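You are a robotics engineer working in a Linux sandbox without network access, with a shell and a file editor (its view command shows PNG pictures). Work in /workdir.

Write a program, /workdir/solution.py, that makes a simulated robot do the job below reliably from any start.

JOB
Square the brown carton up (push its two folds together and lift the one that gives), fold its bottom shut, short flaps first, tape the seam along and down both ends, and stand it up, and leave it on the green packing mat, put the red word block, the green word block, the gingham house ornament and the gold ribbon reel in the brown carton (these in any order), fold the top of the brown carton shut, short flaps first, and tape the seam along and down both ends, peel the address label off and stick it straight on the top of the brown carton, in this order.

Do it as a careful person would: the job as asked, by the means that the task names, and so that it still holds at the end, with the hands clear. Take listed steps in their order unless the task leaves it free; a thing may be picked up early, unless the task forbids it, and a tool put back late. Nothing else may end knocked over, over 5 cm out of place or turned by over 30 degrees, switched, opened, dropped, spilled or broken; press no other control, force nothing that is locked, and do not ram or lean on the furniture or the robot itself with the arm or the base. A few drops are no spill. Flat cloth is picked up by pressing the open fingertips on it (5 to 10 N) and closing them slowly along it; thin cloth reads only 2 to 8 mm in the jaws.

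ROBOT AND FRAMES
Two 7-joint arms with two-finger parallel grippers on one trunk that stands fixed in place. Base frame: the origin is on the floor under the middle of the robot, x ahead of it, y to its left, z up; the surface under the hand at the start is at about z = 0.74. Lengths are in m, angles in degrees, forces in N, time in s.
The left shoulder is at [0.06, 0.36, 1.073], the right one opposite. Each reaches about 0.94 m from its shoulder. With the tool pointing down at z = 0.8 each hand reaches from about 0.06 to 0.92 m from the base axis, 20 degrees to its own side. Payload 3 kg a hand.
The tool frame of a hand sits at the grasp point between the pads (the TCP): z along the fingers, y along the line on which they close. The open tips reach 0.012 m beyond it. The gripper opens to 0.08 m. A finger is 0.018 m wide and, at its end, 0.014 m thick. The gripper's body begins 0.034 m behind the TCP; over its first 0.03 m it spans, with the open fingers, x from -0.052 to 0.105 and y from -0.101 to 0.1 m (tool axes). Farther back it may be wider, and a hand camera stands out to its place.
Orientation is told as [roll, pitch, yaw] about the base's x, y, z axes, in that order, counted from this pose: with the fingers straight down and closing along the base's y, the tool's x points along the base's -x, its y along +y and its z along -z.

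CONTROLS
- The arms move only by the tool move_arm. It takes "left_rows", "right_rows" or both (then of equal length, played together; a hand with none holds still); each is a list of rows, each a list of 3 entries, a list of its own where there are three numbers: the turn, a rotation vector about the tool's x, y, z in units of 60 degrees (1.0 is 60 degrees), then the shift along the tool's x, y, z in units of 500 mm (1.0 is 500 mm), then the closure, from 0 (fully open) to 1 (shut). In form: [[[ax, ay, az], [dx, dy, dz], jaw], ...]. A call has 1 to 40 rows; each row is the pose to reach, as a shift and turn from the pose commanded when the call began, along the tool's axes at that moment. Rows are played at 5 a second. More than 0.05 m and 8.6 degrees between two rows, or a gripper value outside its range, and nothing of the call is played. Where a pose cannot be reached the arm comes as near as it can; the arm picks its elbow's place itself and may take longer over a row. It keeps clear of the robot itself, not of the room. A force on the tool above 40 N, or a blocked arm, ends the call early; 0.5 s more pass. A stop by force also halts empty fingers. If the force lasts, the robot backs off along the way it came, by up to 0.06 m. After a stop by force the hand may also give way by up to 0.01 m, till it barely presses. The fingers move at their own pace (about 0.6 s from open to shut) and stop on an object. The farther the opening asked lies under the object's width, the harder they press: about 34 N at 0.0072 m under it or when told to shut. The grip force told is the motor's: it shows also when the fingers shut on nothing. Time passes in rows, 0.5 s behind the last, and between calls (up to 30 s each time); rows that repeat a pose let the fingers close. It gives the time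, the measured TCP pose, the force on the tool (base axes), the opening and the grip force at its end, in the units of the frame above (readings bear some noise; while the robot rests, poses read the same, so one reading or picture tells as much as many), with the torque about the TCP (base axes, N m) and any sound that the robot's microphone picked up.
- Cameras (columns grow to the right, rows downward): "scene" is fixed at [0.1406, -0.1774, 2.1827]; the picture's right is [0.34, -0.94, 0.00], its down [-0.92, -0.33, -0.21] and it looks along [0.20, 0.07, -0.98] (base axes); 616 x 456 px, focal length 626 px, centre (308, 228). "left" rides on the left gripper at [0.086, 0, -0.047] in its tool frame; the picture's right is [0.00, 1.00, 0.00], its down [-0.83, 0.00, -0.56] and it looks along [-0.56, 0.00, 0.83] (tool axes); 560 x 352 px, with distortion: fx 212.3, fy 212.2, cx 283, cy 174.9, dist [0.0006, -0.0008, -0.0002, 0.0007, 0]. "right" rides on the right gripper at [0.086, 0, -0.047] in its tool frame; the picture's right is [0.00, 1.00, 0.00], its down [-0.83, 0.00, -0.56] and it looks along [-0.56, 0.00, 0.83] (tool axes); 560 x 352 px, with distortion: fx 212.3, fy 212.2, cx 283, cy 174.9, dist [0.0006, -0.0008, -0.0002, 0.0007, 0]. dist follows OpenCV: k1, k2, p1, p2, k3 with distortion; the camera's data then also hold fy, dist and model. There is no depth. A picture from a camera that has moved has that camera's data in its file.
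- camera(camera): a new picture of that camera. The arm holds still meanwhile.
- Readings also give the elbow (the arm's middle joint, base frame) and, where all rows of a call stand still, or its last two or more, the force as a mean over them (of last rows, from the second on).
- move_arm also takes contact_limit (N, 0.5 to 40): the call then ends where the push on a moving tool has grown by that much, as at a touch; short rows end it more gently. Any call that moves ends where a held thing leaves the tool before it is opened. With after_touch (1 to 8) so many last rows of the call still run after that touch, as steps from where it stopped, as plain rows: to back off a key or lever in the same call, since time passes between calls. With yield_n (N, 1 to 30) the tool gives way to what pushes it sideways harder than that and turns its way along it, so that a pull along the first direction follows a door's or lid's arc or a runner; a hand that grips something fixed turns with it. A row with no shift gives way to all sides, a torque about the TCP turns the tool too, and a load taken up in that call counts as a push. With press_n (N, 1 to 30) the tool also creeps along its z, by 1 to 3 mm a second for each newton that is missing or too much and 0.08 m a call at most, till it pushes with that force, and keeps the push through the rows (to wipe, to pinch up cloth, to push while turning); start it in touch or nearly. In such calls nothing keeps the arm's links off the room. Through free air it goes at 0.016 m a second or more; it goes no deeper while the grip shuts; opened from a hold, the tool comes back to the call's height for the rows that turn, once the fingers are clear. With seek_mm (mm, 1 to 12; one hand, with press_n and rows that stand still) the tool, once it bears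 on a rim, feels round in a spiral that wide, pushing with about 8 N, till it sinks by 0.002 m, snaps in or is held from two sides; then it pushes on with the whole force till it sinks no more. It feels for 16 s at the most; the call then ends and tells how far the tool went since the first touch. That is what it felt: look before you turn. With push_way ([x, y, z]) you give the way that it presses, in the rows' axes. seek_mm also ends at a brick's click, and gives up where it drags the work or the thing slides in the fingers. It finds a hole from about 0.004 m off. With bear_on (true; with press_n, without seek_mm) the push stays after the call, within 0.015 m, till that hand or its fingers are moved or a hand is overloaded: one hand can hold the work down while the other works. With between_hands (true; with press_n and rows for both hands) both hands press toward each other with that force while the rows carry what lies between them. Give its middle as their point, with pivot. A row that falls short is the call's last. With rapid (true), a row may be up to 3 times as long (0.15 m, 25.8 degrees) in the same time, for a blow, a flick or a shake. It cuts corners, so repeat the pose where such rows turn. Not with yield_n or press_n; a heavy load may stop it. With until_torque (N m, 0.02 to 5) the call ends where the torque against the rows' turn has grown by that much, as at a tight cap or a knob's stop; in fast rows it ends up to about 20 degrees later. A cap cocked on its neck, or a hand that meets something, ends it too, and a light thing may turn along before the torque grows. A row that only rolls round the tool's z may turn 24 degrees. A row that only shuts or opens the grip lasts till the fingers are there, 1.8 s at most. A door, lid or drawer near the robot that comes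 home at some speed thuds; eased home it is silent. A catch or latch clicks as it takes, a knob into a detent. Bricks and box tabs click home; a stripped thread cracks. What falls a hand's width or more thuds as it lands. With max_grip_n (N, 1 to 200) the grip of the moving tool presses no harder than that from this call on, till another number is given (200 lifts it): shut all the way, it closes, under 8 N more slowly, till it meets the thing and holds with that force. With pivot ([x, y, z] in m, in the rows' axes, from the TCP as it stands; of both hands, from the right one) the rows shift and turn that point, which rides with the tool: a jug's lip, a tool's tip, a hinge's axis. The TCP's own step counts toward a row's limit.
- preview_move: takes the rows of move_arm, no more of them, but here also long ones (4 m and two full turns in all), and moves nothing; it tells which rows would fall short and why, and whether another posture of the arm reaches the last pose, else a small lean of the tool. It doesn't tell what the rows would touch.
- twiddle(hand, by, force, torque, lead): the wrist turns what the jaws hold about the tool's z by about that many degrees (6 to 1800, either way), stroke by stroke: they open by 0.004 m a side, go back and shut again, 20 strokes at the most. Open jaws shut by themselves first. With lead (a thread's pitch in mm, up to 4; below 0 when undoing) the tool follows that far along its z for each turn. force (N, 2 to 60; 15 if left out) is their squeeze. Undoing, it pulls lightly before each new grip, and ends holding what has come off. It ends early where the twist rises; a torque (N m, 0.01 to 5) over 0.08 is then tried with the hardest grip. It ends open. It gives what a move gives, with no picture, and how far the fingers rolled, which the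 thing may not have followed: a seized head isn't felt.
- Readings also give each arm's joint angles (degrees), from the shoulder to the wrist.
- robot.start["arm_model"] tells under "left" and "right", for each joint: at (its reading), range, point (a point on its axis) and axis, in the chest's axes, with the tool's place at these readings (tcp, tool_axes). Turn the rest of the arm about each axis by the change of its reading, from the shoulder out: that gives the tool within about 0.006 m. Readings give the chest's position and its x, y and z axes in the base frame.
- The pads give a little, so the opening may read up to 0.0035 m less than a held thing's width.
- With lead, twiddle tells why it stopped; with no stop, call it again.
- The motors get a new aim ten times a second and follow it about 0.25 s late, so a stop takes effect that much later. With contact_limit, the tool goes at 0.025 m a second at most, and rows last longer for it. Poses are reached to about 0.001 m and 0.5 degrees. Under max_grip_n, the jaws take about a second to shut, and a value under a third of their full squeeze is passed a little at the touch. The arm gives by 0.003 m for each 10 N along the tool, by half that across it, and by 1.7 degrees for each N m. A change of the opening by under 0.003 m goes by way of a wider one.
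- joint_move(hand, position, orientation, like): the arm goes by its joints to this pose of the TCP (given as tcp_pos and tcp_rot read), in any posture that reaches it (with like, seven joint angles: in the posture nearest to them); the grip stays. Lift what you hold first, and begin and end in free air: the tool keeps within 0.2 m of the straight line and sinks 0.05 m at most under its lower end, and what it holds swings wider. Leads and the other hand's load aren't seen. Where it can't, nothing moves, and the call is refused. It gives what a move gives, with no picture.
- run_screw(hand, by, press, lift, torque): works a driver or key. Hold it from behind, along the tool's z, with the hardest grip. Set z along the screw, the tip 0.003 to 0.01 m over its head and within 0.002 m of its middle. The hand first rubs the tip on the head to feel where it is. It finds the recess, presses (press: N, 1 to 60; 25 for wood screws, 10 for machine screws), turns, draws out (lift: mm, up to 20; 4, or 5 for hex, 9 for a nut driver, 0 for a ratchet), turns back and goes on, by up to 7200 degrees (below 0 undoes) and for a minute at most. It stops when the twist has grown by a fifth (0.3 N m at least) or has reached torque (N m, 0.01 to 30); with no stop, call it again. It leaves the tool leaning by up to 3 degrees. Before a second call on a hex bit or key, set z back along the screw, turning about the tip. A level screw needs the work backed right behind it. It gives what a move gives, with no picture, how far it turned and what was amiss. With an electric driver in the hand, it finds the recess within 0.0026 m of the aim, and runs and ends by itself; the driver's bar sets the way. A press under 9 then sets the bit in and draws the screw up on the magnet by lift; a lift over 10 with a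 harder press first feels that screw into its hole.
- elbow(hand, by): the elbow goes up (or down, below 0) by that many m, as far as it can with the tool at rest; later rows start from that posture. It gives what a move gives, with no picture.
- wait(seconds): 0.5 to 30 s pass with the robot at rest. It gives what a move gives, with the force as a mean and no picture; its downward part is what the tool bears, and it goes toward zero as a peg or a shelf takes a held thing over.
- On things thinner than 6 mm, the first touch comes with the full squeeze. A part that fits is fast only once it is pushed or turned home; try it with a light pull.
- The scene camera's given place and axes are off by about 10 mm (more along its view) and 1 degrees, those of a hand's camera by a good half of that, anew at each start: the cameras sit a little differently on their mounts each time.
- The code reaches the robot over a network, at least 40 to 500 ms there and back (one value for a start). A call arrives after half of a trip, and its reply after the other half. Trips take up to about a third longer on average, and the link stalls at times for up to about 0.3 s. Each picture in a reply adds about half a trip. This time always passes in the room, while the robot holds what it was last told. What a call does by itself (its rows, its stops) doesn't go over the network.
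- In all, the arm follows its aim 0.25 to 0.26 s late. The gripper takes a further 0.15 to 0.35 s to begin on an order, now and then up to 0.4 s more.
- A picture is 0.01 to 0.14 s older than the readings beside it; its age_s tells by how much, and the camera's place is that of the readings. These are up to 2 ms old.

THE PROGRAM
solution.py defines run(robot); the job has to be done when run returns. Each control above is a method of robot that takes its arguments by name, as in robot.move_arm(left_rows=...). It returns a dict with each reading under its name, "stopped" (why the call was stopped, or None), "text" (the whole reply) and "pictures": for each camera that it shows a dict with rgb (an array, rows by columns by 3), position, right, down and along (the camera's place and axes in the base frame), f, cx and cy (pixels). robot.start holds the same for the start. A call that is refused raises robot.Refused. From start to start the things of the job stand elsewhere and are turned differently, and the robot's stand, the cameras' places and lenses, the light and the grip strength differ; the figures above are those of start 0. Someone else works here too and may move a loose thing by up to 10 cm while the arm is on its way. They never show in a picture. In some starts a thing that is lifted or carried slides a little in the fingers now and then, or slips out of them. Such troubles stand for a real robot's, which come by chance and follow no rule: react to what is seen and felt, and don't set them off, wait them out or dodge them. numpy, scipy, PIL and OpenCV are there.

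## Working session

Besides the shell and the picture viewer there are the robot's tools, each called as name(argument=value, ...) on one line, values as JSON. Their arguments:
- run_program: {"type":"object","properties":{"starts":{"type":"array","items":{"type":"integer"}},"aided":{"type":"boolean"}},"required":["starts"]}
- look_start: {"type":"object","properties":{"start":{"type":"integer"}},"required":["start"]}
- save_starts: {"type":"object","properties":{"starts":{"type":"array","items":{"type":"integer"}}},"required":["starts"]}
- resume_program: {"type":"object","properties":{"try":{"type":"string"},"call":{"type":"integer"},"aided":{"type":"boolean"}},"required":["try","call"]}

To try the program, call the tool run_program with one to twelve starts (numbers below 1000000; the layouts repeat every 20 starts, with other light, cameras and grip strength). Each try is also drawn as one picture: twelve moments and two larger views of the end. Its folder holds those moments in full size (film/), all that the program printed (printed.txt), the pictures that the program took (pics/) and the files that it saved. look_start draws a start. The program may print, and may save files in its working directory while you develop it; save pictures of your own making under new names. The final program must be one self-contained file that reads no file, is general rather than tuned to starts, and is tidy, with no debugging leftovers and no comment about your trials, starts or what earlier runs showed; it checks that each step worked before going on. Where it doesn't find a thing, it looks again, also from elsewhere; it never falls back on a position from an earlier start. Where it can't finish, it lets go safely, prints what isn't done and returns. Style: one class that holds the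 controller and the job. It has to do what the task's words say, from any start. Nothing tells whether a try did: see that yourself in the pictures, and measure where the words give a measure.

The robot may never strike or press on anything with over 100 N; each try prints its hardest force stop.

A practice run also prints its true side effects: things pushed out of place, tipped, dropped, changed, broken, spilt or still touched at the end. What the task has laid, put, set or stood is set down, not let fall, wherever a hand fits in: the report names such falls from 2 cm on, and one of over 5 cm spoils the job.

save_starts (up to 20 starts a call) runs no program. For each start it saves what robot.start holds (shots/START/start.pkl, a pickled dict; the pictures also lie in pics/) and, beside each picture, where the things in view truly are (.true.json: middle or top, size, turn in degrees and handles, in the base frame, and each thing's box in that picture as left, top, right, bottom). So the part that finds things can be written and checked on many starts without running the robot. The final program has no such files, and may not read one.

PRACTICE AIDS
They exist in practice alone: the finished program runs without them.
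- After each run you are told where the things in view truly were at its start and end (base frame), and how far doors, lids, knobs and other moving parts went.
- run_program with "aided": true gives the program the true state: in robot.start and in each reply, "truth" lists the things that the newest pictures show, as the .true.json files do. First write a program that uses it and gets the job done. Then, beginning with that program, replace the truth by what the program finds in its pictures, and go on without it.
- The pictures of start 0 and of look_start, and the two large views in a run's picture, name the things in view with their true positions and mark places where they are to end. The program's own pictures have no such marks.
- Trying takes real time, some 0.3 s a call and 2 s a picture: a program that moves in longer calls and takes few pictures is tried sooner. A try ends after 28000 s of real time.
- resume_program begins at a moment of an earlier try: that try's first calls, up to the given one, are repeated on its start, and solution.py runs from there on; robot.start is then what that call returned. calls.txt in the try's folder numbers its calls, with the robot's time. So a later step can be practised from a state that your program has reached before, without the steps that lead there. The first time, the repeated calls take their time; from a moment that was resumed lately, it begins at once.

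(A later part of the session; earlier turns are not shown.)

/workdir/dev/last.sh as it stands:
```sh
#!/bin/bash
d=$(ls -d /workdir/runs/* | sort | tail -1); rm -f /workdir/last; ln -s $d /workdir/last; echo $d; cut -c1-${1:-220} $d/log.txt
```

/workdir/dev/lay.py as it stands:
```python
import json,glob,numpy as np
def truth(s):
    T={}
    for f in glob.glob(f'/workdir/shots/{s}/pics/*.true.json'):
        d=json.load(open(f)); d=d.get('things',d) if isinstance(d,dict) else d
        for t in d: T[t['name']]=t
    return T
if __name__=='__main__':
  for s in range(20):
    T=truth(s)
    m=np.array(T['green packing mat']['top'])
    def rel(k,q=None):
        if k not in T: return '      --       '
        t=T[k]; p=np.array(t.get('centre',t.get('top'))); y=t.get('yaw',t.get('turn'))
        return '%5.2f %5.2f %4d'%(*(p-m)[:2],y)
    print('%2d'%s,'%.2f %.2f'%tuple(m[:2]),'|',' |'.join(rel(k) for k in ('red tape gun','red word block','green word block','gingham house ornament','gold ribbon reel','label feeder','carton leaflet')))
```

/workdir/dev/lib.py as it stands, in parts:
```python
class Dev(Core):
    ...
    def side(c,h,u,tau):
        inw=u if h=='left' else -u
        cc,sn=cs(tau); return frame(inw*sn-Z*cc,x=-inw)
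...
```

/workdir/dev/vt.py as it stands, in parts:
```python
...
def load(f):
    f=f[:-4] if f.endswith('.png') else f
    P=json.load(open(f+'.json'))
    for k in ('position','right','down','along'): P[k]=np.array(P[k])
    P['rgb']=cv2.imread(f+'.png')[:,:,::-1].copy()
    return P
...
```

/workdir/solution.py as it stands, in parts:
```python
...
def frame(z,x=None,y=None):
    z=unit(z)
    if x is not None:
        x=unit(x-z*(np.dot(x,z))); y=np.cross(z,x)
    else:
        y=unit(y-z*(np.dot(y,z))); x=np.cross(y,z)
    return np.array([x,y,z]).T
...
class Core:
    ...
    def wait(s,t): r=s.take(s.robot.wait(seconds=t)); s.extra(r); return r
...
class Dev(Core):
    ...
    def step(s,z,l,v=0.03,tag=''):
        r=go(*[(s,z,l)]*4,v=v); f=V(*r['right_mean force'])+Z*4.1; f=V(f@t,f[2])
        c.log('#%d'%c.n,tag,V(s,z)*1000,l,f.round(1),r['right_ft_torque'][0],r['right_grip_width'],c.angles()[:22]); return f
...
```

```bash
cd /workdir; cat > src/p0.py <<'E'
"""Set up a flat carton, pack it, tape it shut and label it, with two arms."""
import cv2
import numpy as np
from scipy import ndimage, optimize
from scipy.spatial.transform import Rotation

X, Y, Z = np.eye(3)
HANDS = ('left', 'right')
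SIDE = {'left': -1, 'right': 1}
DOWN = np.diag([-1.0, 1.0, -1.0])
TABLE = 0.74

# The hand camera's place and axes (right, down, along) in the tool frame.
LENS = np.array([0.086, 0.0, -0.047])
LENS_AXES = np.array([[0, 1, 0], [-0.827, 0, -0.562], [-0.562, 0, 0.827]]).T

# The carton: half its length and width over the walls, and its parts.
HALF_L, HALF_W = 0.1125, 0.078
FLAP, BOARD = 0.074, 0.003
LONG_HINGE, SHORT_HINGE = 0.051, 0.047
FLAT_L, FLAT_W, SLOT = 0.363, 0.248, 0.144

# The things to pack: length, width and height.
ITEMS = {
    'red word block': (0.085, 0.04, 0.036),
    'green word block': (0.085, 0.04, 0.036),
    'gingham house ornament': (0.05, 0.068, 0.022),
    'gold ribbon reel': (0.054, 0.054, 0.028),
}

# Each thing as rounded boxes in its own frame:
# x, y, half length, half width, radius, height.
SHAPES = {name: [(0, 0, a / 2, b / 2, 0, c)] for name, (a, b, c) in ITEMS.items()}
SHAPES['gold ribbon reel'] = [(0, 0, 0, 0, 0.027, 0.028)]
SHAPES['label feeder'] = [(0, 0, 0.06, 0.059, 0, 0.075), (0, -0.04, 0.03, 0.045, 0, 0.076)]
SHAPES['tape gun'] = [(0.005, 0, 0.06, 0.012, 0, 0.045), (0.155, -0.02, 0.095, 0.027, 0, 0.058),
                      (0.12, 0.026, 0, 0, 0.052, 0.058)]

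# Points on the underside of a hand, in the tool frame, without the fingers.
HAND_HULL = np.array(
    [(x, y, -0.036) for x in (-0.025, 0.025) for y in np.linspace(-0.102, 0.102, 9)]
    + [(x, y, z) for x, z in ((-0.052, -0.04), (-0.052, -0.08), (0.05, -0.06), (0.075, -0.045),
                              (0.103, -0.035), (0.113, -0.06)) for y in (-0.02, 0.02)])


class Trouble(Exception):
    """A step did not work and the job cannot go on."""


def vec(*parts):
    return np.array(parts, float)


def unit(v):
    return np.asarray(v, float) / np.linalg.norm(v)


def cos(deg):
    return np.cos(np.radians(deg))


def sin(deg):
    return np.sin(np.radians(deg))


def heading(deg):
    return vec(cos(deg), sin(deg), 0)


def bearing(v):
    return np.degrees(np.arctan2(v[1], v[0]))


def wrap(deg, period=360):
    return (deg + period / 2) % period - period / 2


def level(p, z=0.0):
    return vec(p[0], p[1], z)


def turn(axis, deg):
    return Rotation.from_rotvec(unit(axis) * np.radians(deg)).as_matrix()


def axes(z, x):
    """The tool's axes with the fingers along z and the camera's side toward x."""
    z = unit(z)
    x = unit(x - z * (x @ z))
    return np.column_stack([x, np.cross(z, x), z])


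def leaning(inward, tilt, camera=-1):
    """The hand leans back from `inward`; its camera is outside (-1) or inside (1)."""
    return axes(inward * sin(tilt) - Z * cos(tilt), camera * inward)


def tip_edge(R, toward):
    """From the TCP to the edge of the fingertips that lies farthest `toward`."""
    return R @ vec(0.009 * np.clip(8 * (R[:, 0] @ toward), -1, 1), 0, 0.012)


def view_pose(eye, target, right):
    """The tool's pose at which its camera looks from `eye` at `target`."""
    along = unit(target - eye)
    right = unit(right - along * (right @ along))
    camera = np.column_stack([right, np.cross(along, right), along])
    R = Rotation.from_matrix(camera @ LENS_AXES.T).as_matrix()
    return eye - R @ LENS, R


def hand_points(p, R, jaw):
    gap = 0.04 * (1 - jaw)
    fingers = [(x, side * (gap + y), z) for x in (-0.009, 0.009) for side in (-1, 1)
               for y, z in ((0, 0.012), (0.014, 0.012), (0.02, -0.01), (0.026, -0.03))]
    return p + np.vstack([HAND_HULL, fingers]) @ R.T


def clearance(points, things):
    """The least distance of the points (last axis but one) from the things."""
    least = np.full(points.shape[:-1], 1.0)
    for name, (place, yaw) in things.items():
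        a, b = (points - place) @ heading(yaw), (points - place) @ heading(yaw + 90)
        for x, y, half_x, half_y, radius, height in SHAPES[name]:
            aside = np.hypot(np.maximum(abs(a - x) - half_x, 0), np.maximum(abs(b - y) - half_y, 0))
            least = np.minimum(least, np.maximum(aside - radius, points[..., 2] - TABLE - height))
    return least.min(axis=-1)


E
cat > src/p1.py <<'E'
class Packer:
    """The controller of the two arms, and the job."""

    def __init__(self, robot):
        self.robot = robot
        self.read = dict(robot.start)
        self.aim = {hand: self.pose(hand) for hand in HANDS}
        self.jaw = {hand: 0.0 for hand in HANDS}
        self.sounds = ''
        self.mount = {hand: np.zeros(6) for hand in HANDS}
        self.things = {}
        self.mat = self.centre = self.u = None

    # ------------------------------------------------------------ controller

    def call(self, control, **args):
        reply = getattr(self.robot, control)(**args)
        self.read.update(reply)
        self.sounds += ' '.join(line for line in reply['text'].split('\n') if 'heard' in line)
        return reply

    def pose(self, hand):
        R = Rotation.from_euler('xyz', self.read[hand + '_tcp_rot'], degrees=True).as_matrix()
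        return vec(*self.read[hand + '_tcp_pos']), R @ DOWN

    def force(self, hand):
        """The mean force on the tool over the still rows that ended the last call."""
        return vec(*self.read[hand + '_mean force'])

    def move(self, left=None, right=None, speed=0.22, spin=40, still=0, **options):
        """Takes the hands through waypoints (position, axes[, jaw]), both in step."""
        paths = {hand: [path] if isinstance(path, tuple) else list(path)
                 for hand, path in zip(HANDS, (left, right)) if path is not None}
        rows = {hand: [] for hand in paths}
        last = {hand: (*self.aim[hand], self.jaw[hand]) for hand in paths}
        for points in zip(*paths.values()):
            goal = {hand: (*point, last[hand][2])[:3] for hand, point in zip(paths, points)}
            twist = {h: Rotation.from_matrix(last[h][1].T @ goal[h][1]).as_rotvec() for h in paths}
            seconds = max(max(np.linalg.norm(goal[h][0] - last[h][0]) / speed,
                              np.degrees(np.linalg.norm(twist[h])) / spin) for h in paths)
            count = max(1, int(np.ceil(5 * seconds - 1e-6)))
            for hand in paths:
                (p, R, _), (q, _, jaw) = last[hand], goal[hand]
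                rows[hand] += [(p + (q - p) * k, R @ Rotation.from_rotvec(twist[hand] * k).as_matrix(), jaw)
                               for k in np.arange(1, count + 1) / count]
            last = goal
        for hand in paths:
            rows[hand] += rows[hand][-1:] * still
        total = len(rows[hand])
        for part in np.array_split(np.arange(total), -(-total // 40)):
            reply = self.play({hand: [rows[hand][i] for i in part] for hand in paths}, options)
            if reply['stopped']:
                break
        return reply

    def play(self, rows, options):
        args = {}
        for hand, poses in rows.items():
            p0, R0 = self.aim[hand]
            args[hand + '_rows'] = [
                [(Rotation.from_matrix(R0.T @ R).as_rotvec(degrees=True) / 60).tolist(),
                 (R0.T @ (p - p0) / 0.5).tolist(), float(jaw)] for p, R, jaw in poses]
        reply = self.call('move_arm', **args, **options)
        short = 'out of reach' in reply['text']
        for hand, poses in rows.items():
            self.aim[hand], self.jaw[hand] = poses[-1][:2], poses[-1][2]
            if reply['stopped'] or short or 'press_n' in options:
                p, R = self.pose(hand)
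                give = R.T @ vec(*reply[hand + '_contact_force']) * vec(0.00015, 0.00015, 0.0003)
                self.aim[hand] = p - R @ give, R
        if short:
            raise Trouble('a pose is out of reach')
        if reply['stopped'] and 'contact_limit' not in options:
            raise Trouble('a move was stopped: ' + reply['stopped'])
        return reply

    def move_one(self, hand, path, **options):
        return self.move(**{hand: path}, **options)

    def move_both(self, place, steps, **options):
        """Takes each hand through place(hand, *step) for all steps."""
        return self.move(*([place(hand, *step) for step in steps] for hand in HANDS), **options)

    def shifted(self, hand, by):
        p, R = self.aim[hand]
        return p + by, R

    def grip(self, hand, jaw, **options):
        self.move_one(hand, (*self.aim[hand], jaw), still=2, **options)
        return self.read[hand + '_grip_width']

    def swing(self, hand, pose, like=None):
        """Goes through free air by the joints, into the posture nearest to `like`."""
        p, R = pose[:2]
        rpy = Rotation.from_matrix(R @ DOWN).as_euler('xyz', degrees=True)
        if like is None:
            azimuth = bearing(p - 0.21 * R[:, 2] - vec(0.06, -0.36 * SIDE[hand], 0))
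            yaw = wrap(bearing(-R[:, 0]) - 50 * SIDE[hand]) + 50 * SIDE[hand]
            like = [SIDE[hand] * azimuth, 15, 0, 125, 0, 50, SIDE[hand] * (azimuth - yaw)]
        try:
            reply = self.call('joint_move', hand=hand, position=p.tolist(), orientation=rpy.tolist(),
                              like=[float(q) for q in like])
        except self.robot.Refused as refusal:
            raise Trouble('the %s arm cannot get there: %s' % (hand, refusal))
        self.aim[hand] = self.pose(hand) if reply['stopped'] else (p, R)
        if reply['stopped']:
            raise Trouble('a move was stopped: ' + reply['stopped'])

    def rest_pose(self, hand):
        return vec(0.45, self.mat[1] + (0.42 if hand == 'left' else -0.36), 1.08), DOWN

    def park(self, *hands):
        """Lifts the hands straight up and takes them out of the way."""
        self.move(**{hand: (level(self.aim[hand][0], max(self.aim[hand][0][2], 1.05)), self.aim[hand][1])
                     for hand in hands})
        for hand in hands:
            self.swing(hand, self.rest_pose(hand))

E
cat > dev/d.py <<'E'


import json, os, sys, traceback, pickle
def fmt(x):
    if isinstance(x,np.ndarray): return np.array2string(x,precision=3,suppress_small=True,separator=',').replace(' ','')
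    return '%.3f'%x if isinstance(x,float) else str(x)
class Dev(Packer):
    def __init__(s,robot):
        s.f=open('log.txt','a'); s.n=0; s.T={}; s.now={}; s.tf=open('truth.jsonl','a'); s.npic=0
        s.note(robot.start)
        if 'left_tcp_pos' not in robot.start:
            r=robot.wait(seconds=0.5); s.n+=1; s.note(r); robot.start=r
        super().__init__(robot)
        r=s.read
        s.jaw={h:(0.0 if r[h+'_grip_width']>0.078 else 1.0 if r[h+'_grip_force']>1 else float(np.clip(1-r[h+'_grip_width']/0.08,0,1))) for h in HANDS}
    def log(s,*a): s.f.write('#%d '%s.n+' '.join(fmt(x) for x in a)+'\n'); s.f.flush()
    def note(s,r):
        tr=r.get('truth')
        if tr is not None:
            if isinstance(tr,dict): tr=tr.get('things',tr)
            s.now={t['name']:t for t in tr}; s.T.update(s.now)
            s.tf.write(json.dumps({'n':s.n,'t':r.get('t'),'truth':tr})+'\n'); s.tf.flush()
    def call(s,control,**a):
        s.n+=1
        r=super().call(control,**a); s.note(r)
        keys=('t:','left_','right_','chest','left joints','right joints','stops so far')
        ex=[l for l in r['text'].split('\n') if l and not l.startswith(keys)] if control!='camera' else []
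        if ex and not (r['stopped'] and 'contact_limit' in a): s.log(' !','|'.join(ex)[:260])
        if control=='camera':
            for c,P in r['pictures'].items():
                if c==a['camera']:
                    name='p%03d_%s'%(s.n,c); cv2.imwrite(name+'.png',P['rgb'][:,:,::-1])
                    d={k:(v.tolist() if isinstance(v,np.ndarray) else v) for k,v in P.items() if k!='rgb'}
                    if c!='scene': p,R=s.pose(c); d.update(tcp=p.tolist(),R=R.tolist(),mount=s.mount[c].tolist(),width=s.read[c+'_grip_width'])
                    d['truth']=s.T; json.dump(d,open(name+'.json','w'))
        return r
    def q(s,h): return np.round(s.read[h+'_joint angles']).astype(int)
    def angles(s): return ' '.join('%s=%d'%(''.join(w[0] for w in k.split()[2:]),t['now']) for k,t in sorted(s.now.items()) if 'now' in t and (t['now'] or 'wall' in k))
    def st(s,tag=''):
        s.call('wait',seconds=0.5); s.log(tag,'t=%d'%s.read['t'],'L',s.force('left').round(1),'R',s.force('right').round(1),s.angles())
    def pic(s,c): return s.call('camera',camera=c)['pictures'][c]
    def dump(s,key='carton'):
        for k,t in sorted(s.now.items()):
            if key in k and 'leaflet' not in k: s.log('  ',k.replace('brown carton ',''),*[vec(*t[q]) if isinstance(t[q],list) else t[q] for q in ('centre','pivot','top','now','yaw','tilt') if q in t])
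    def true_things(s):
        T=s.T
        for k in list(ITEMS)+['label feeder']:
            if k in T: s.things[k]=(level(T[k]['centre']),T[k]['yaw'])
        for k in T:
            if k.endswith('tape gun'): s.things['tape gun']=(level(T[k]['handles'][0]),T[k]['yaw'])
        if 'green packing mat' in T: s.mat=level(T['green packing mat']['top'])
def guarded(robot,fn,cls=None):
    d=(cls or Dev)(robot)
    try: fn(d)
    except Exception as e:
        d.log('EXC',repr(e)[:300],[ (f.name,f.lineno) for f in traceback.extract_tb(e.__traceback__)][-5:],d.q('left'),d.q('right'))
    d.log('END t=%d'%d.read['t'])
E
cat > dev/b.sh <<'E'
#!/bin/bash
# b.sh exp.py : src + dev/d.py + exp -> solution.py
cd /workdir; cat src/p[0-8]*.py dev/d.py "$@" > solution.py; python3 -m py_compile solution.py
E
chmod +x dev/b.sh
cat > dev/x1.py <<'E'
def job(d):
    down=lambda x,y: view_pose(vec(x,y,1.2),vec(x,y,0),Y)
    d.move(down(0.46,0.12),down(0.46,-0.38)); d.log(d.q('left'),d.q('right'))
    d.pic('left'); d.pic('right'); d.true_things()
    tg={'left':d.mat+vec(0.03,0.28,TABLE),'right':d.mat+vec(0,-0.22,TABLE)}
    def place(h,yaw,back,z):
        yaw=yaw*SIDE[h]
        return view_pose(tg[h]-heading(yaw)*back+Z*z,tg[h],heading(yaw+90))
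    for st in ((70,0.1,0.34),(0,0.14,0.3),(-60,0.1,0.34)):
        d.move_both(place,[st]); d.log(d.q('left'),d.q('right')); d.pic('left'); d.pic('right')
    d.park(*HANDS); d.pic('scene')
def run(robot): guarded(robot,job)
E
dev/b.sh dev/x1.py
```

```text
(no output)
```

run_program(starts=[110], aided=true)

```text
start 110: the program ran to its end; ended at 18 s after 16 calls; force stops 0; side effects: none; picture: runs/035_start110/film.png
truly, at the start (base frame, m): brown carton middle [0.549, -0.182, 0.742], turned 6.0 degrees; green packing mat top [0.566, -0.185, 0.74], turned -90.0 degrees; red word block middle [0.475, 0.095, 0.758], turned 58.0 degrees; brown carton inside top [0.554, -0.226, 0.818], turned 6.0 degrees; green word block middle [0.484, 0.217, 0.758], turned 165.0 degrees; gingham house ornament middle [0.595, 0.064, 0.751], turned 74.0 degrees; gold ribbon reel middle [0.602, 0.153, 0.754], turned 19.0 degrees; address label middle [0.726, 0.142, 0.815], turned -93.0 degrees; brown carton left bottom flap middle [0.524, -0.27, 0.748], turned to 0.0 degrees (shut 90.0, open 0.0); brown carton front bottom flap middle [0.559, -0.27, 0.742], turned to 0.0 degrees (shut 90.0, open 0.0); brown carton left wall middle [0.515, -0.185, 0.748], turned to 2.0 degrees (shut 90.0, open 0.0); brown carton back bottom flap middle [0.708, -0.254, 0.751], turned to 0.0 degrees (shut 90.0, open 0.0); brown carton left top flap middle [0.505, -0.101, 0.748], turned to 0.0 degrees (shut 90.0, open 0.0); brown carton front top flap middle [0.54, -0.093, 0.742], turned to 0.0 degrees (shut 90.0, open 0.0); brown carton back wall middle [0.698, -0.165, 0.751], turned to 178.0 degrees (shut 90.0, open 0.0); brown carton back top flap middle [0.689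, -0.077, 0.751], turned to 0.0 degrees (shut 90.0, open 0.0)
truly, at the end (base frame, m): brown carton middle [0.549, -0.182, 0.742], turned 6.0 degrees; green packing mat top [0.566, -0.185, 0.74], turned -90.0 degrees; red word block middle [0.475, 0.095, 0.758], turned 58.0 degrees; brown carton inside top [0.554, -0.226, 0.818], turned 6.0 degrees; green word block middle [0.484, 0.217, 0.758], turned 165.0 degrees; gingham house ornament middle [0.595, 0.064, 0.751], turned 74.0 degrees; gold ribbon reel middle [0.602, 0.153, 0.754], turned 19.0 degrees; address label middle [0.726, 0.142, 0.815], turned -93.0 degrees; red tape gun middle [0.586, -0.529, 0.769], turned 17.0 degrees; brown carton left bottom flap middle [0.524, -0.27, 0.748], turned to 0.0 degrees (shut 90.0, open 0.0); label feeder middle [0.764, 0.141, 0.777], turned -93.0 degrees; brown carton front bottom flap middle [0.559, -0.27, 0.742], turned to 0.0 degrees (shut 90.0, open 0.0)
truly, parts that move: brown carton left bottom flap turns from 90 (shut) to 0 (open) degrees: 0 at the start, 0 to 0 on the way, 0 at the end; brown carton front bottom flap turns from 90 (shut) to 0 (open) degrees: 0 at the start, 0 to 0 on the way, 0 at the end; brown carton left wall turns from 90 (shut) to 0 (open) degrees: 2 at the start, 2 to 2 on the way, 2 at the end; brown carton back bottom flap turns from 90 (shut) to 0 (open) degrees: 0 at the start, 0 to 0 on the way, 0 at the end; brown carton left top flap turns from 90 (shut) to 0 (open) degrees: 0 at the start, 0 to 0 on the way, 0 at the end; brown carton front top flap turns from 90 (shut) to 0 (open) degrees: 0 at the start, 0 to 0 on the way, 0 at the end; brown carton back wall turns from 90 (shut) to 0 (open) degrees: 178 at the start,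 178 to 178 on the way, 178 at the end; brown carton back top flap turns from 90 (shut) to 0 (open) degrees: 0 at the start, 0 to 0 on the way, 0 at the end
```

```bash
cd /workdir; dev/last.sh; ls last/; dev/m 3 0.8 $(cd last; ls p0*.png)
```

```text
/workdir/runs/035_start110
#1 [18,12,5,96,12,104,23] [1,2,-3,107,-1,104,-2]
#4 [18,16,11,106,-15,73,-35] [0,-1,-3,129,-20,59,-62]
#7 [20,10,8,119,4,59,26] [-2,-6,-4,138,-2,57,-4]
#10 [21,13,4,112,20,58,74] [-3,0,-4,127,16,65,45]
#16 END t=17
calls.txt
film
film.png
log.txt
p002_left.json
p002_left.png
p003_right.json
p003_right.png
p005_left.json
p005_left.png
p006_right.json
p006_right.png
p008_left.json
p008_left.png
p009_right.json
p009_right.png
p011_left.json
p011_left.png
p012_right.json
p012_right.png
p016_scene.json
p016_scene.png
pics
printed.txt
solution.py
truth.jsonl
```

View /workdir/view/a.png

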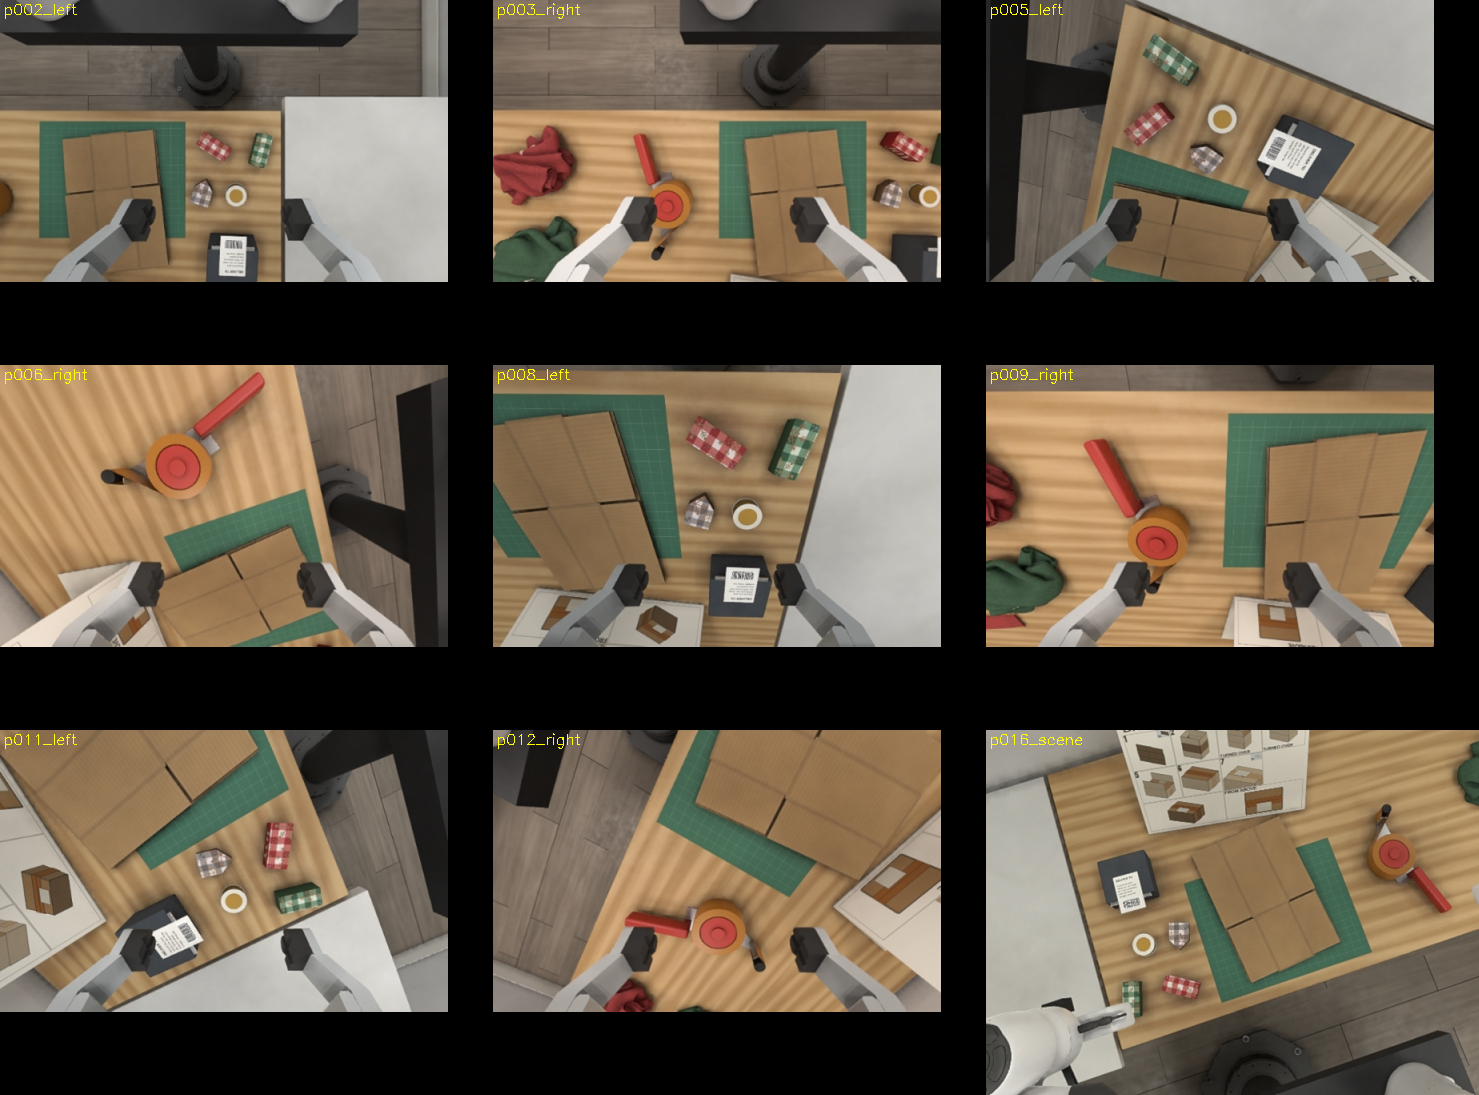

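```bash
cd /workdir; python3 - <<'E'
s=open('src/p0.py').read()
s=s.replace("""# The hand camera's place and axes (right, down, along) in the tool frame.
LENS = np.array([0.086, 0.0, -0.047])
LENS_AXES = np.array([[0, 1, 0], [-0.827, 0, -0.562], [-0.562, 0, 0.827]]).T
""","""# The hand camera's place in the tool frame, and the axes (right, down, along)
# of the part of its picture that the fingers leave free.
LENS = np.array([0.086, 0.0, -0.047])
LENS_AXES = np.array([[0, 1, 0], [-0.914, 0, -0.407], [-0.407, 0, 0.914]]).T
""")
s=s.replace("FLAT_L, FLAT_W, SLOT = 0.363, 0.248, 0.144","FLAT_L, FLAT_W, SLOT = 0.37, 0.248, 0.15\nLYING, UPENDED, UPRIGHT = TABLE + 0.078, TABLE + 0.126, TABLE + 0.0525  # heights of its centre")
open('src/p0.py','w').write(s)
E
cat > src/p3.py <<'E'
    # -------------------------------------------------------------- squaring

    @staticmethod
    def fold_pose(hand, u, angle, radius=0.148):
        """A hand's pose, from the flat carton's middle, with the end walls raised by `angle`.

        The left fingers are the stop at the left fold. They push the carton along as the
        right fold comes up, and take their fold up a little to make room for the camera.
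        """
        slide = np.interp(angle, [8, 78], [0, 0.09])
        if hand == 'left':
            R = leaning(u, np.interp(angle, [44, 78], [0, 32]))
            lift = np.interp(angle, [40, 78], [0, 0.025])
            tip = u * (slide - FLAT_L / 2 + lift / 16) + Z * (TABLE + 0.003 + lift)
            return tip - tip_edge(R, u), R, 0.65
        R = leaning(-u, 10, camera=1)
        hinge = u * (slide + FLAT_L / 2 - SLOT) + Z * (TABLE + 0.003)
        return hinge + radius * (u * cos(angle) + Z * sin(angle)) - tip_edge(R, -u), R, 0.65

    def flat_room(self, middles, yaw, far):
        """How near the flat carton comes to things, to the line x = far or to the table's edge."""
        steps = np.linspace(-0.5, 0.5, 25)
        rim = np.array([(a * FLAT_L, b * FLAT_W, TABLE) for k in steps
                        for a, b in ((k, -0.5), (k, 0.5), (-0.5, k), (0.5, k))])
        points = middles[..., None, :] + rim @ turn(Z, yaw).T
        return np.minimum.reduce([clearance(points, self.things), far - points[..., 0].max(axis=-1),
                                  middles[..., 0] - self.mat[0] + 0.1])

    def plan_drag(self, middle, yaw):
        """Waypoints (middle, yaw) to the place with most room for squaring, and that room."""
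        far = max(self.mat[0] + 0.25, middle[0] + (FLAT_L * abs(cos(yaw)) + FLAT_W * abs(sin(yaw))) / 2 + 0.006)
        spots = self.mat + np.array([(x, y, 0) for x in np.arange(-0.06, 0.11, 0.01)
                                     for y in np.arange(-0.12, 0.09, 0.01)])
        goals = []
        for goal_yaw in range(-120, -59, 5):
            room = np.minimum(self.flat_room(spots, goal_yaw, far) + 0.01,
                              self.squaring_room(spots, heading(goal_yaw)))
            cost = (0.0001 * abs(goal_yaw + 90) + 0.03 * np.linalg.norm(spots - self.mat + 0.03 * Y, axis=1)
                    + 0.1 * np.maximum(0.47 - spots[:, 0], 0) - np.minimum(room, 0.022))
            goals += [(cost[k], spots[k], yaw + wrap(goal_yaw - yaw)) for k in np.argsort(cost)[:8]]
        need = min(self.flat_room(middle, yaw, far) - 0.002, 0.01)
        detours = np.array(sorted(((x, y, 0) for x in np.arange(-0.1, 0.101, 0.02)
                                   for y in np.arange(-0.1, 0.101, 0.02)), key=np.linalg.norm))
        for _, goal, goal_yaw in sorted(goals, key=lambda g: g[0]):
            ways = [(middle + (goal - middle) * k + detours * sin(180 * k), yaw + (goal_yaw - yaw) * k)
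                    for k in np.linspace(0, 1, 13)]
            free = np.min([self.flat_room(*way, far) for way in ways], axis=0) >= need
            if free.any():
                return [(places[free.argmax()], way_yaw) for places, way_yaw in ways]
        raise Trouble('there is no room to square the carton')

    def squaring_room(self, middles, u):
        points = []
        for hand in HANDS:
            p, R, jaw = self.fold_pose(hand, u, 2)
            points.append(hand_points(p + u * SIDE[hand] * 0.012, R, jaw))
            points += [hand_points(*self.fold_pose(hand, u, angle)) for angle in (25, 50, 65, 78)]
        return clearance(middles[..., None, :] + np.vstack(points), self.things)

    def drag_flat(self, way):
        """Slides the flat carton along the waypoints under the open right fingertips."""
        offset = 90 if -190 < way[0][1] < 110 else -90
        def pose(middle, yaw, z):
            return level(middle, z), turn(Z, yaw + offset) @ DOWN, 0.0
        self.swing('right', pose(*way[0], TABLE + 0.25))
        self.move(right=pose(*way[0], TABLE + 0.035))
        if not self.move(right=pose(*way[0], TABLE + 0.01), contact_limit=4)['stopped']:
            raise Trouble('the flat carton is not under the hand')
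        for point in way[1:]:
            self.move(right=pose(*point, self.aim['right'][0][2]), speed=0.06, spin=15, press_n=6)
        self.move(right=self.shifted('right', 0.1 * Z))

    def square_up(self):
        middle, yaw = self.find_flat()
        for _ in range(4):
            way = self.plan_drag(middle, yaw)
            goal, goal_yaw = way[-1]
            room = self.squaring_room(goal, heading(goal_yaw))
            if (np.linalg.norm(goal - middle) < 0.035 and abs(wrap(goal_yaw - yaw)) < 12
                    and self.squaring_room(middle, heading(yaw)) > min(room - 0.004, 0.012)):
                break
            self.drag_flat(way)
            middle, yaw = self.find_flat(*way[-1])
        self.raise_walls(middle, heading(yaw))

    def raise_walls(self, middle, u):
        """Pushes the folds together, lifts the right one and bends the creases past square."""
        def place(hand, angle, radius=SLOT, out=0.0, up=0.0):
            p, R, jaw = self.fold_pose(hand, u, angle, radius)
            return middle + p + u * SIDE[hand] * out + Z * up, R, jaw

        for hand in HANDS:
            self.swing(hand, place(hand, 2, out=0.012, up=0.26))
        self.move_both(place, [(2, SLOT, 0.012, 0.03)])
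        self.move_both(place, [(2, SLOT, 0.012)], speed=0.06)
        self.move_both(place, [(2,)], speed=0.03, still=3)
        radius, angle = SLOT, 2.0
        for _ in range(14):
            push = self.force('right') @ u
            if push > 13.5:
                break
            radius -= np.clip((15 - push) * 0.0005, 0.0005, 0.003)
            self.move(right=place('right', angle, radius), speed=0.03, still=3)
        else:
            raise Trouble('the folds of the flat carton were not felt')

        hands = HANDS
        while angle < 150:
            push = self.force('right') @ (u * cos(angle) + Z * sin(angle))
            if angle > 120 and self.force('right') @ (u * sin(angle) - Z * cos(angle)) > 6:
                break
            radius += np.clip((push - np.interp(angle, [10, 30, 100, 125], [16, 12, 12, 4])) * 0.0003,
                              -0.002, 0.002)
            if not 0.125 < radius < 0.165:
                raise Trouble('the fold slipped off the fingertips')
            angle += 2 if angle < 14 or angle > 126 else 4
            self.move(**{hand: place(hand, angle, radius) for hand in hands}, speed=0.04, still=3)
            if angle >= 78 and len(hands) == 2:
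                hands = ('right',)
                self.move(left=self.shifted('left', -0.012 * u), speed=0.02)
                self.move(left=[self.shifted('left', 0.05 * Z - 0.03 * u),
                                self.shifted('left', 0.2 * Z - 0.2 * u)], speed=0.15)
                self.move(right=self.aim['right'], still=3)
        self.move(right=[place('right', a, radius + out) for a, out in
                         ((angle - 8, 0.001), (115, 0.002), (100, 0.005), (90, 0.012), (85, 0.06))], speed=0.06)
        self.u = u
        self.centre = level(middle + u * (0.09 - FLAT_L / 2 + HALF_L), LYING)

E
cat >> dev/d.py <<'E'
class Aided(Dev):
    verbose=False
    def survey(d):
        down=lambda y: view_pose(vec(0.46,y,1.2),vec(0.54,y,TABLE),Y)
        d.move(down(0.1),down(-0.36)); d.pic('left'); d.pic('right'); d.true_things()
        tg={'left':d.mat+vec(0.03,0.26,TABLE),'right':d.mat+vec(0.02,-0.2,TABLE)}
        def place(h,yaw,back,z):
            yaw=yaw*SIDE[h]
            return view_pose(tg[h]-heading(yaw)*back+Z*z,tg[h],heading(yaw+90))
        for st in ((70,0.06,0.34),(0,0.12,0.3),(-60,0.06,0.34)):
            d.move_both(place,[st]); d.pic('left'); d.pic('right')
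        d.park(*HANDS); d.pic('scene'); d.true_things()
    def tflat(d):
        t=d.T['brown carton inside']; u=heading(t['yaw']); v=np.cross(Z,u)
        return level(t['top'])+0.044*v+u*(FLAT_L/2-0.11),t['yaw']
    def find_flat(d,middle=None,yaw=None):
        if middle is not None:
            t=level(middle,TABLE); d.move(right=view_pose(t+vec(-0.08,0,0.3),t,Y)); d.pic('right')
        r=d.tflat(); d.log('flat',*r,'exp',middle,yaw); return r
    def move(d,*a,**k):
        r=super().move(*a,**k)
        if d.verbose and k.get('still'): d.log(d.aim['right'][0],'L',d.force('left').round(1),'R',d.force('right').round(1),d.angles())
        return r
E
cat > dev/q2.py <<'E'
import sys,time; sys.path.insert(0,'/workdir'); sys.path.insert(0,'/workdir/dev')
from solution import *
from lay import truth
import glob
def alltruth(s):
    T=truth(s)
    for d in sorted(glob.glob('/workdir/runs/*_start*')):
        if int(d.split('start')[1])%20==s:
            f=sorted(glob.glob(d+'/p0*_scene.json'))
            if f and int(os.path.basename(f[0])[1:4])<20: T.update(json.load(open(f[0]))['truth'])
    return T
def fake(s):
    d=Aided.__new__(Aided); d.T=alltruth(s); d.things={}; d.true_things(); return d
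if __name__=='__main__':
  for s in range(20):
    d=fake(s); m,y=d.tflat(); t=time.time()
    try: w=d.plan_drag(m,y)
    except Trouble as e: print(s,e); continue
    g,gy=w[-1]
    print(s,'gun' if 'tape gun' in d.things else '   ',fmt((m-d.mat)[:2]),y,'->',fmt((g-d.mat)[:2]),gy,'room %.3f'%d.squaring_room(g,heading(gy)),'det',fmt((w[6][0]-(m+g)/2)[:2]),'%.1fs'%(time.time()-t))
E
echo "def run(robot): pass" > dev/x0.py; dev/b.sh dev/x0.py; python3 dev/q2.py
```

```text
0 gun [0.006,-0.042] -80.0 -> [-0.02,-0.04] -120.0 room 0.022 det [-0.02,0.] 0.6s
1 gun [-0.048,-0.048] -73.0 -> [-0.06,-0.] -100.0 room 0.009 det [0.,0.] 2.6s
2 gun [-0.049,-0.064] -106.0 -> [-0.04,-0.01] -90.0 room 0.024 det [0.,0.] 0.6s
3     [0.061,-0.023] -58.0 -> [0.,-0.03] -90.0 room 0.026 det [0.,0.] 0.4s
4     [-0.082,-0.017] -86.0 -> [-0.02,-0.05] -90.0 room 0.023 det [0.,0.] 0.3s
5     [-0.016,0.042] -56.0 -> [0.01,-0.03] -90.0 room 0.028 det [0.,0.] 0.4s
6 gun [0.072,0.004] -58.0 -> [0.,0.01] -90.0 room 0.014 det [0.,0.] 0.6s
7     [-0.082,-0.082] -86.0 -> [0.01,-0.08] -90.0 room 0.023 det [0.,0.] 0.4s
8 gun [0.019,-0.062] -66.0 -> [-0.01,-0.03] -105.0 room 0.024 det [-0.02,0.] 0.5s
9 gun [0.107,0.007] -91.0 -> [0.1,0.08] -90.0 room 0.015 det [0.,0.] 0.5s
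10 gun [0.058,0.011] 6.0 -> [-0.02,-0.04] -115.0 room 0.024 det [-0.02,0.] 0.5s
11     [0.037,0.016] -147.0 -> [0.,-0.05] -90.0 room 0.029 det [0.,-0.02] 0.4s
12 gun [0.014,-0.034] -73.0 -> [-0.02,-0.01] -90.0 room 0.024 det [0.,0.] 0.5s
13     [-0.006,0.] -90.0 -> [0.01,-0.03] -90.0 room 0.024 det [0.,0.] 0.4s
14     [-0.019,0.002] -101.0 -> [0.01,-0.03] -90.0 room 0.024 det [0.,0.] 0.4s
15     [-0.013,0.008] -104.0 -> [0.01,-0.03] -90.0 room 0.022 det [0.,0.] 0.4s
16 gun [0.071,-0.035] -113.0 -> [0.02,-0.01] -105.0 room 0.023 det [0.,0.] 0.5s
17     [-0.078,-0.048] -86.0 -> [0.04,-0.04] -90.0 room 0.022 det [0.,0.] 0.4s
18 gun [0.072,-0.029] -71.0 -> [0.02,-0.01] -65.0 room 0.009 det [0.,0.] 0.5s
19     [-0.052,0.011] -90.0 -> [0.,-0.03] -90.0 room 0.022 det [0.,0.] 0.3s
```

```bash
cd /workdir; cat > src/p4.py <<'E'
    # ------------------------------------------------- carrying and folding

    def carry(self, goal, goal_yaw, touch, roll=0, pitch=0, tilt=38):
        """Squeezes the end walls between the hands and sets the carton down at `goal`.

        The fingertips touch at `touch` (across, up) from the walls' middles. On the way the
        carton rolls about its length by `roll`; the hands begin pitched by `pitch`.
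        """
        u, start = self.u, self.centre
        offset = np.cross(Z, u) * touch[0] + Z * touch[1]
        veer = wrap(goal_yaw - bearing(u))

        def place(hand, k, z, out, rolled=None):
            inward = -SIDE[hand] * u
            T = turn(Z, veer * k) @ turn(-u, roll * k)
            R = turn(Z, veer * k) @ turn(-u, pitch + roll * k if rolled is None else rolled) @ leaning(inward, tilt)
            tip = level(start + (goal - start) * k, z) + T @ (offset - inward * (HALF_L + out))
            return tip - R @ vec(-0.009, 0, 0.012), R, 0.55

        for hand in HANDS:
            pose = place(hand, 0, start[2] + 0.17, 0.05, 0)
            posture = [8, 15, 27, 137, 79, 26, -129] if hand == 'left' else [4, 7, -6, 146, 60, 48, -140]
            self.swing(hand, pose, posture)
        self.move_both(place, [(0, start[2] + 0.1, 0.04), (0, start[2] + 0.02, 0.03), (0, start[2], 0.016)], speed=0.15)
        self.move_both(place, [(0, start[2], -0.003)], speed=0.03, still=3)
        if min(self.force(hand) @ u * SIDE[hand] for hand in HANDS) < 1.5:
            raise Trouble('the carton is not between the hands')
        high = TABLE + 0.16 if roll else start[2] + 0.012
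        self.move_both(place, [(0, high, -0.003)], speed=0.1)
        self.move_both(place, [(k, high, -0.003) for k in np.linspace(0, 1, 13)[1:]], speed=0.1, spin=25)
        self.move_both(place, [(1, goal[2] + 0.008, -0.003)], speed=0.08)
        self.move_both(place, [(1, goal[2] - 0.001, -0.003)], speed=0.02, still=2)
        self.move_both(place, [(1, goal[2], 0.016)], speed=0.04)
        self.move_both(place, [(1, goal[2] + 0.04, 0.035), (1, goal[2] + 0.1, 0.05), (1, goal[2] + 0.2, 0.07, 0)],
                       speed=0.15)
        self.centre, self.u = goal, heading(goal_yaw)

    def hinge(self, long, inward):
        """The middle of the upper hinge of the long or short flap that folds `inward`."""
        if long:
            return self.centre + Z * LONG_HINGE - inward * (HALF_W - BOARD / 2)
        return self.centre + Z * SHORT_HINGE - inward * (HALF_L - BOARD / 2)

    def spread(self, long):
        """Bends two flaps outward, each with the inner one of two open fingers."""
        def place(hand, angle, gap=0.0, up=0.0):
            inward = SIDE[hand] * (np.cross(Z, self.u) if long else -self.u)
            R = leaning(-SIDE[hand] * self.u, 8) if long else axes(-Z, -np.cross(Z, self.u))
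            along, back = Z * cos(angle) + inward * sin(angle), Z * sin(angle) - inward * cos(angle)
            corner = self.hinge(long, inward) + along * 0.055 - back * (BOARD / 2 + gap)
            return corner - tip_edge(R, back) - inward * 0.04 + Z * up, R, 0.0

        for hand in HANDS:
            self.swing(hand, place(hand, 0, 0.02, 0.13))
        self.move_both(place, [(0, 0.02)], speed=0.12)
        self.move_both(place, [(0,)] + [(a,) for a in np.arange(-8, -89, -8)], speed=0.06)
        self.move_both(place, [(-65,), (-45,), (-25, 0, 0.01), (-20, 0, 0.13)], speed=0.12)

    def fold(self, long, rest):
        """Folds two flaps in from the angle `rest`, each hand from its own side."""
        def place(hand, angle, gap=0.0, up=0.0):
            inward = -SIDE[hand] * (np.cross(Z, self.u) if long else self.u)
            tilt = np.interp(angle, [0, 60], [20, 35]) if long else np.interp(angle, [60, 120], [8, 0])
            reach = 0.056 if long else np.interp(angle, [0, 70, 110, 160], [0.055, 0.052, 0.038, 0.034])
            R, slope = leaning(inward, tilt), max(angle, -tilt)
            normal = inward * cos(slope) - Z * sin(slope)
            point = (self.hinge(long, inward) + FLAP * (Z * cos(angle) + inward * sin(angle))
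                     - (FLAP - reach) * (Z * cos(slope) + inward * sin(slope)))
            return point - normal * (BOARD / 2 + gap) - tip_edge(R, normal) + Z * up, R, 0.3

        for hand in HANDS:
            self.swing(hand, place(hand, rest, 0.02, 0.14))
        self.move_both(place, [(rest, 0.02)], speed=0.12)
        last = 90 if long else 160
        self.move_both(place, [(a,) for a in np.linspace(rest, last, (last - rest) // 9)], speed=0.05, still=2)
        back = [(70,), (50,), (35, 0.005), (30, 0.02, 0.1)] if long else [
            (140,), (120,), (100,), (90, 0, 0.01), (90, 0, 0.13)]
        self.move_both(place, back, speed=0.1)

E
cat >> dev/d.py <<'E'
    def tcarton(d,z):
        """true centre and u from the pivots of visible flaps"""
        d.dump()
E
cat > dev/x2.py <<'E'
def job(d):
    d.survey(); d.verbose=True
    d.square_up(); d.verbose=False; d.st('squared'); d.log(d.centre,bearing(d.u)); d.dump('wall')
    t=d.centre; d.move(right=view_pose(t+vec(-0.1,0,0.28),t,Y)); d.pic('right')
    d.carry(level(d.mat+vec(0.02,0.0,0),UPENDED),-90,(-0.02,0.045),90,-25); d.st('rolled'); d.log(d.centre); d.dump('bottom flap')
    d.spread(True); d.st('spread')
    d.fold(False,0); d.st('shorts'); d.dump('bottom flap')
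    d.carry(level(vec(0.5,d.mat[1]+0.04,0),UPENDED),-135,(0,0.02),tilt=20); d.st('turned'); d.log(d.centre); d.dump('bottom flap')
    d.fold(True,-46); d.st('longs'); d.dump('bottom flap')
def run(robot): guarded(robot,job,Aided)
E
dev/b.sh dev/x2.py
```

```text
(no output)
```

run_program(starts=[0], aided=true)

```text
start 0: the program ran to its end; ended at 174 s after 114 calls; force stops 0; side effects: none; picture: runs/036_start0/film.png
truly, at the start (base frame, m): green packing mat top [0.466, -0.185, 0.74], turned -90.0 degrees; red word block middle [0.48, 0.197, 0.758], turned 6.0 degrees; brown carton inside top [0.416, -0.161, 0.818], turned -80.0 degrees; green word block middle [0.363, 0.28, 0.758], turned -130.0 degrees; gingham house ornament middle [0.381, 0.039, 0.751], turned -166.0 degrees; gold ribbon reel middle [0.38, 0.152, 0.754], turned 53.0 degrees; address label middle [0.611, 0.14, 0.815], turned -110.0 degrees; label feeder middle [0.647, 0.127, 0.777], turned -110.0 degrees; brown carton back top flap middle [0.574, -0.286, 0.751], turned to 0.0 degrees (shut 90.0, open 0.0); brown carton back wall middle [0.486, -0.301, 0.751], turned to 178.0 degrees (shut 90.0, open 0.0); red tape gun middle [0.491, -0.519, 0.769], turned 24.0 degrees; brown carton back bottom flap middle [0.399, -0.316, 0.751], turned to 0.0 degrees (shut 90.0, open 0.0); brown carton front top flap middle [0.548, -0.138, 0.742], turned to 0.0 degrees (shut 90.0, open 0.0); carton leaflet middle [0.868, -0.276, 0.873], turned -83.0 degrees; brown carton left top flap middle [0.538, -0.104, 0.748], turned to 0.0 degrees (shut 90.0, open 0.0); brown carton left wall middle [0.454, -0.119, 0.748], turned to 2.0 degrees (shut 90.0, open 0.0)
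truly, at the end (base frame, m): brown carton middle [0.457, -0.197, 0.742], turned -113.0 degrees; red word block middle [0.48, 0.197, 0.758], turned 6.0 degrees; brown carton inside top [0.416, -0.179, 0.818], turned -113.0 degrees; green word block middle [0.363, 0.28, 0.758], turned -130.0 degrees; gingham house ornament middle [0.381, 0.039, 0.751], turned -166.0 degrees; gold ribbon reel middle [0.38, 0.152, 0.754], turned 53.0 degrees; address label middle [0.611, 0.14, 0.815], turned -110.0 degrees; brown carton back wall middle [0.406, -0.315, 0.824], turned to 148.6 degrees (shut 90.0, open 0.0); brown carton back bottom flap middle [0.324, -0.28, 0.824], turned to 0.0 degrees (shut 90.0, open 0.0); brown carton back top flap middle [0.488, -0.35, 0.824], turned to 0.0 degrees (shut 90.0, open 0.0); brown carton left wall middle [0.475, -0.154, 0.784], turned to 31.4 degrees (shut 90.0, open 0.0); brown carton front bottom flap middle [0.375, -0.162, 0.742], turned to 0.0 degrees (shut 90.0, open 0.0); brown carton front top flap middle [0.538, -0.232, 0.742], turned to 0.2 degrees (shut 90.0, open 0.0); brown carton left bottom flap middle [0.397, -0.12, 0.784], turned to 0.0 degrees (shut 90.0, open 0.0); brown carton left top flap middle [0.553, -0.187, 0.784], turned to 0.0 degrees (shut 90.0, open 0.0); label feeder middle [0.647, 0.127, 0.777], turned -110.0 degrees
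truly, parts that move: brown carton back top flap turns from 90 (shut) to 0 (open) degrees: 0 at the start, 0 to 0 on the way, 0 at the end; brown carton back wall turns from 90 (shut) to 0 (open) degrees: 178 at the start, 97.1 to 178 on the way, 148.6 at the end; brown carton back bottom flap turns from 90 (shut) to 0 (open) degrees: 0 at the start, 0 to 0 on the way, 0 at the end; brown carton front top flap turns from 90 (shut) to 0 (open) degrees: 0 at the start, 0 to 0.2 on the way, 0.2 at the end; brown carton left top flap turns from 90 (shut) to 0 (open) degrees: 0 at the start, 0 to 0 on the way, 0 at the end; brown carton left wall turns from 90 (shut) to 0 (open) degrees: 2 at the start, 2 to 82.9 on the way, 31.4 at the end; brown carton left bottom flap turns from 90 (shut) to 0 (open) degrees: 0 at the start, 0 to 0 on the way, 0 at the end; brown carton front bottom flap turns from 90 (shut) to 0 (open) degrees: 0 at the start, 0 to 0.1 on the way, 0 at the end
```

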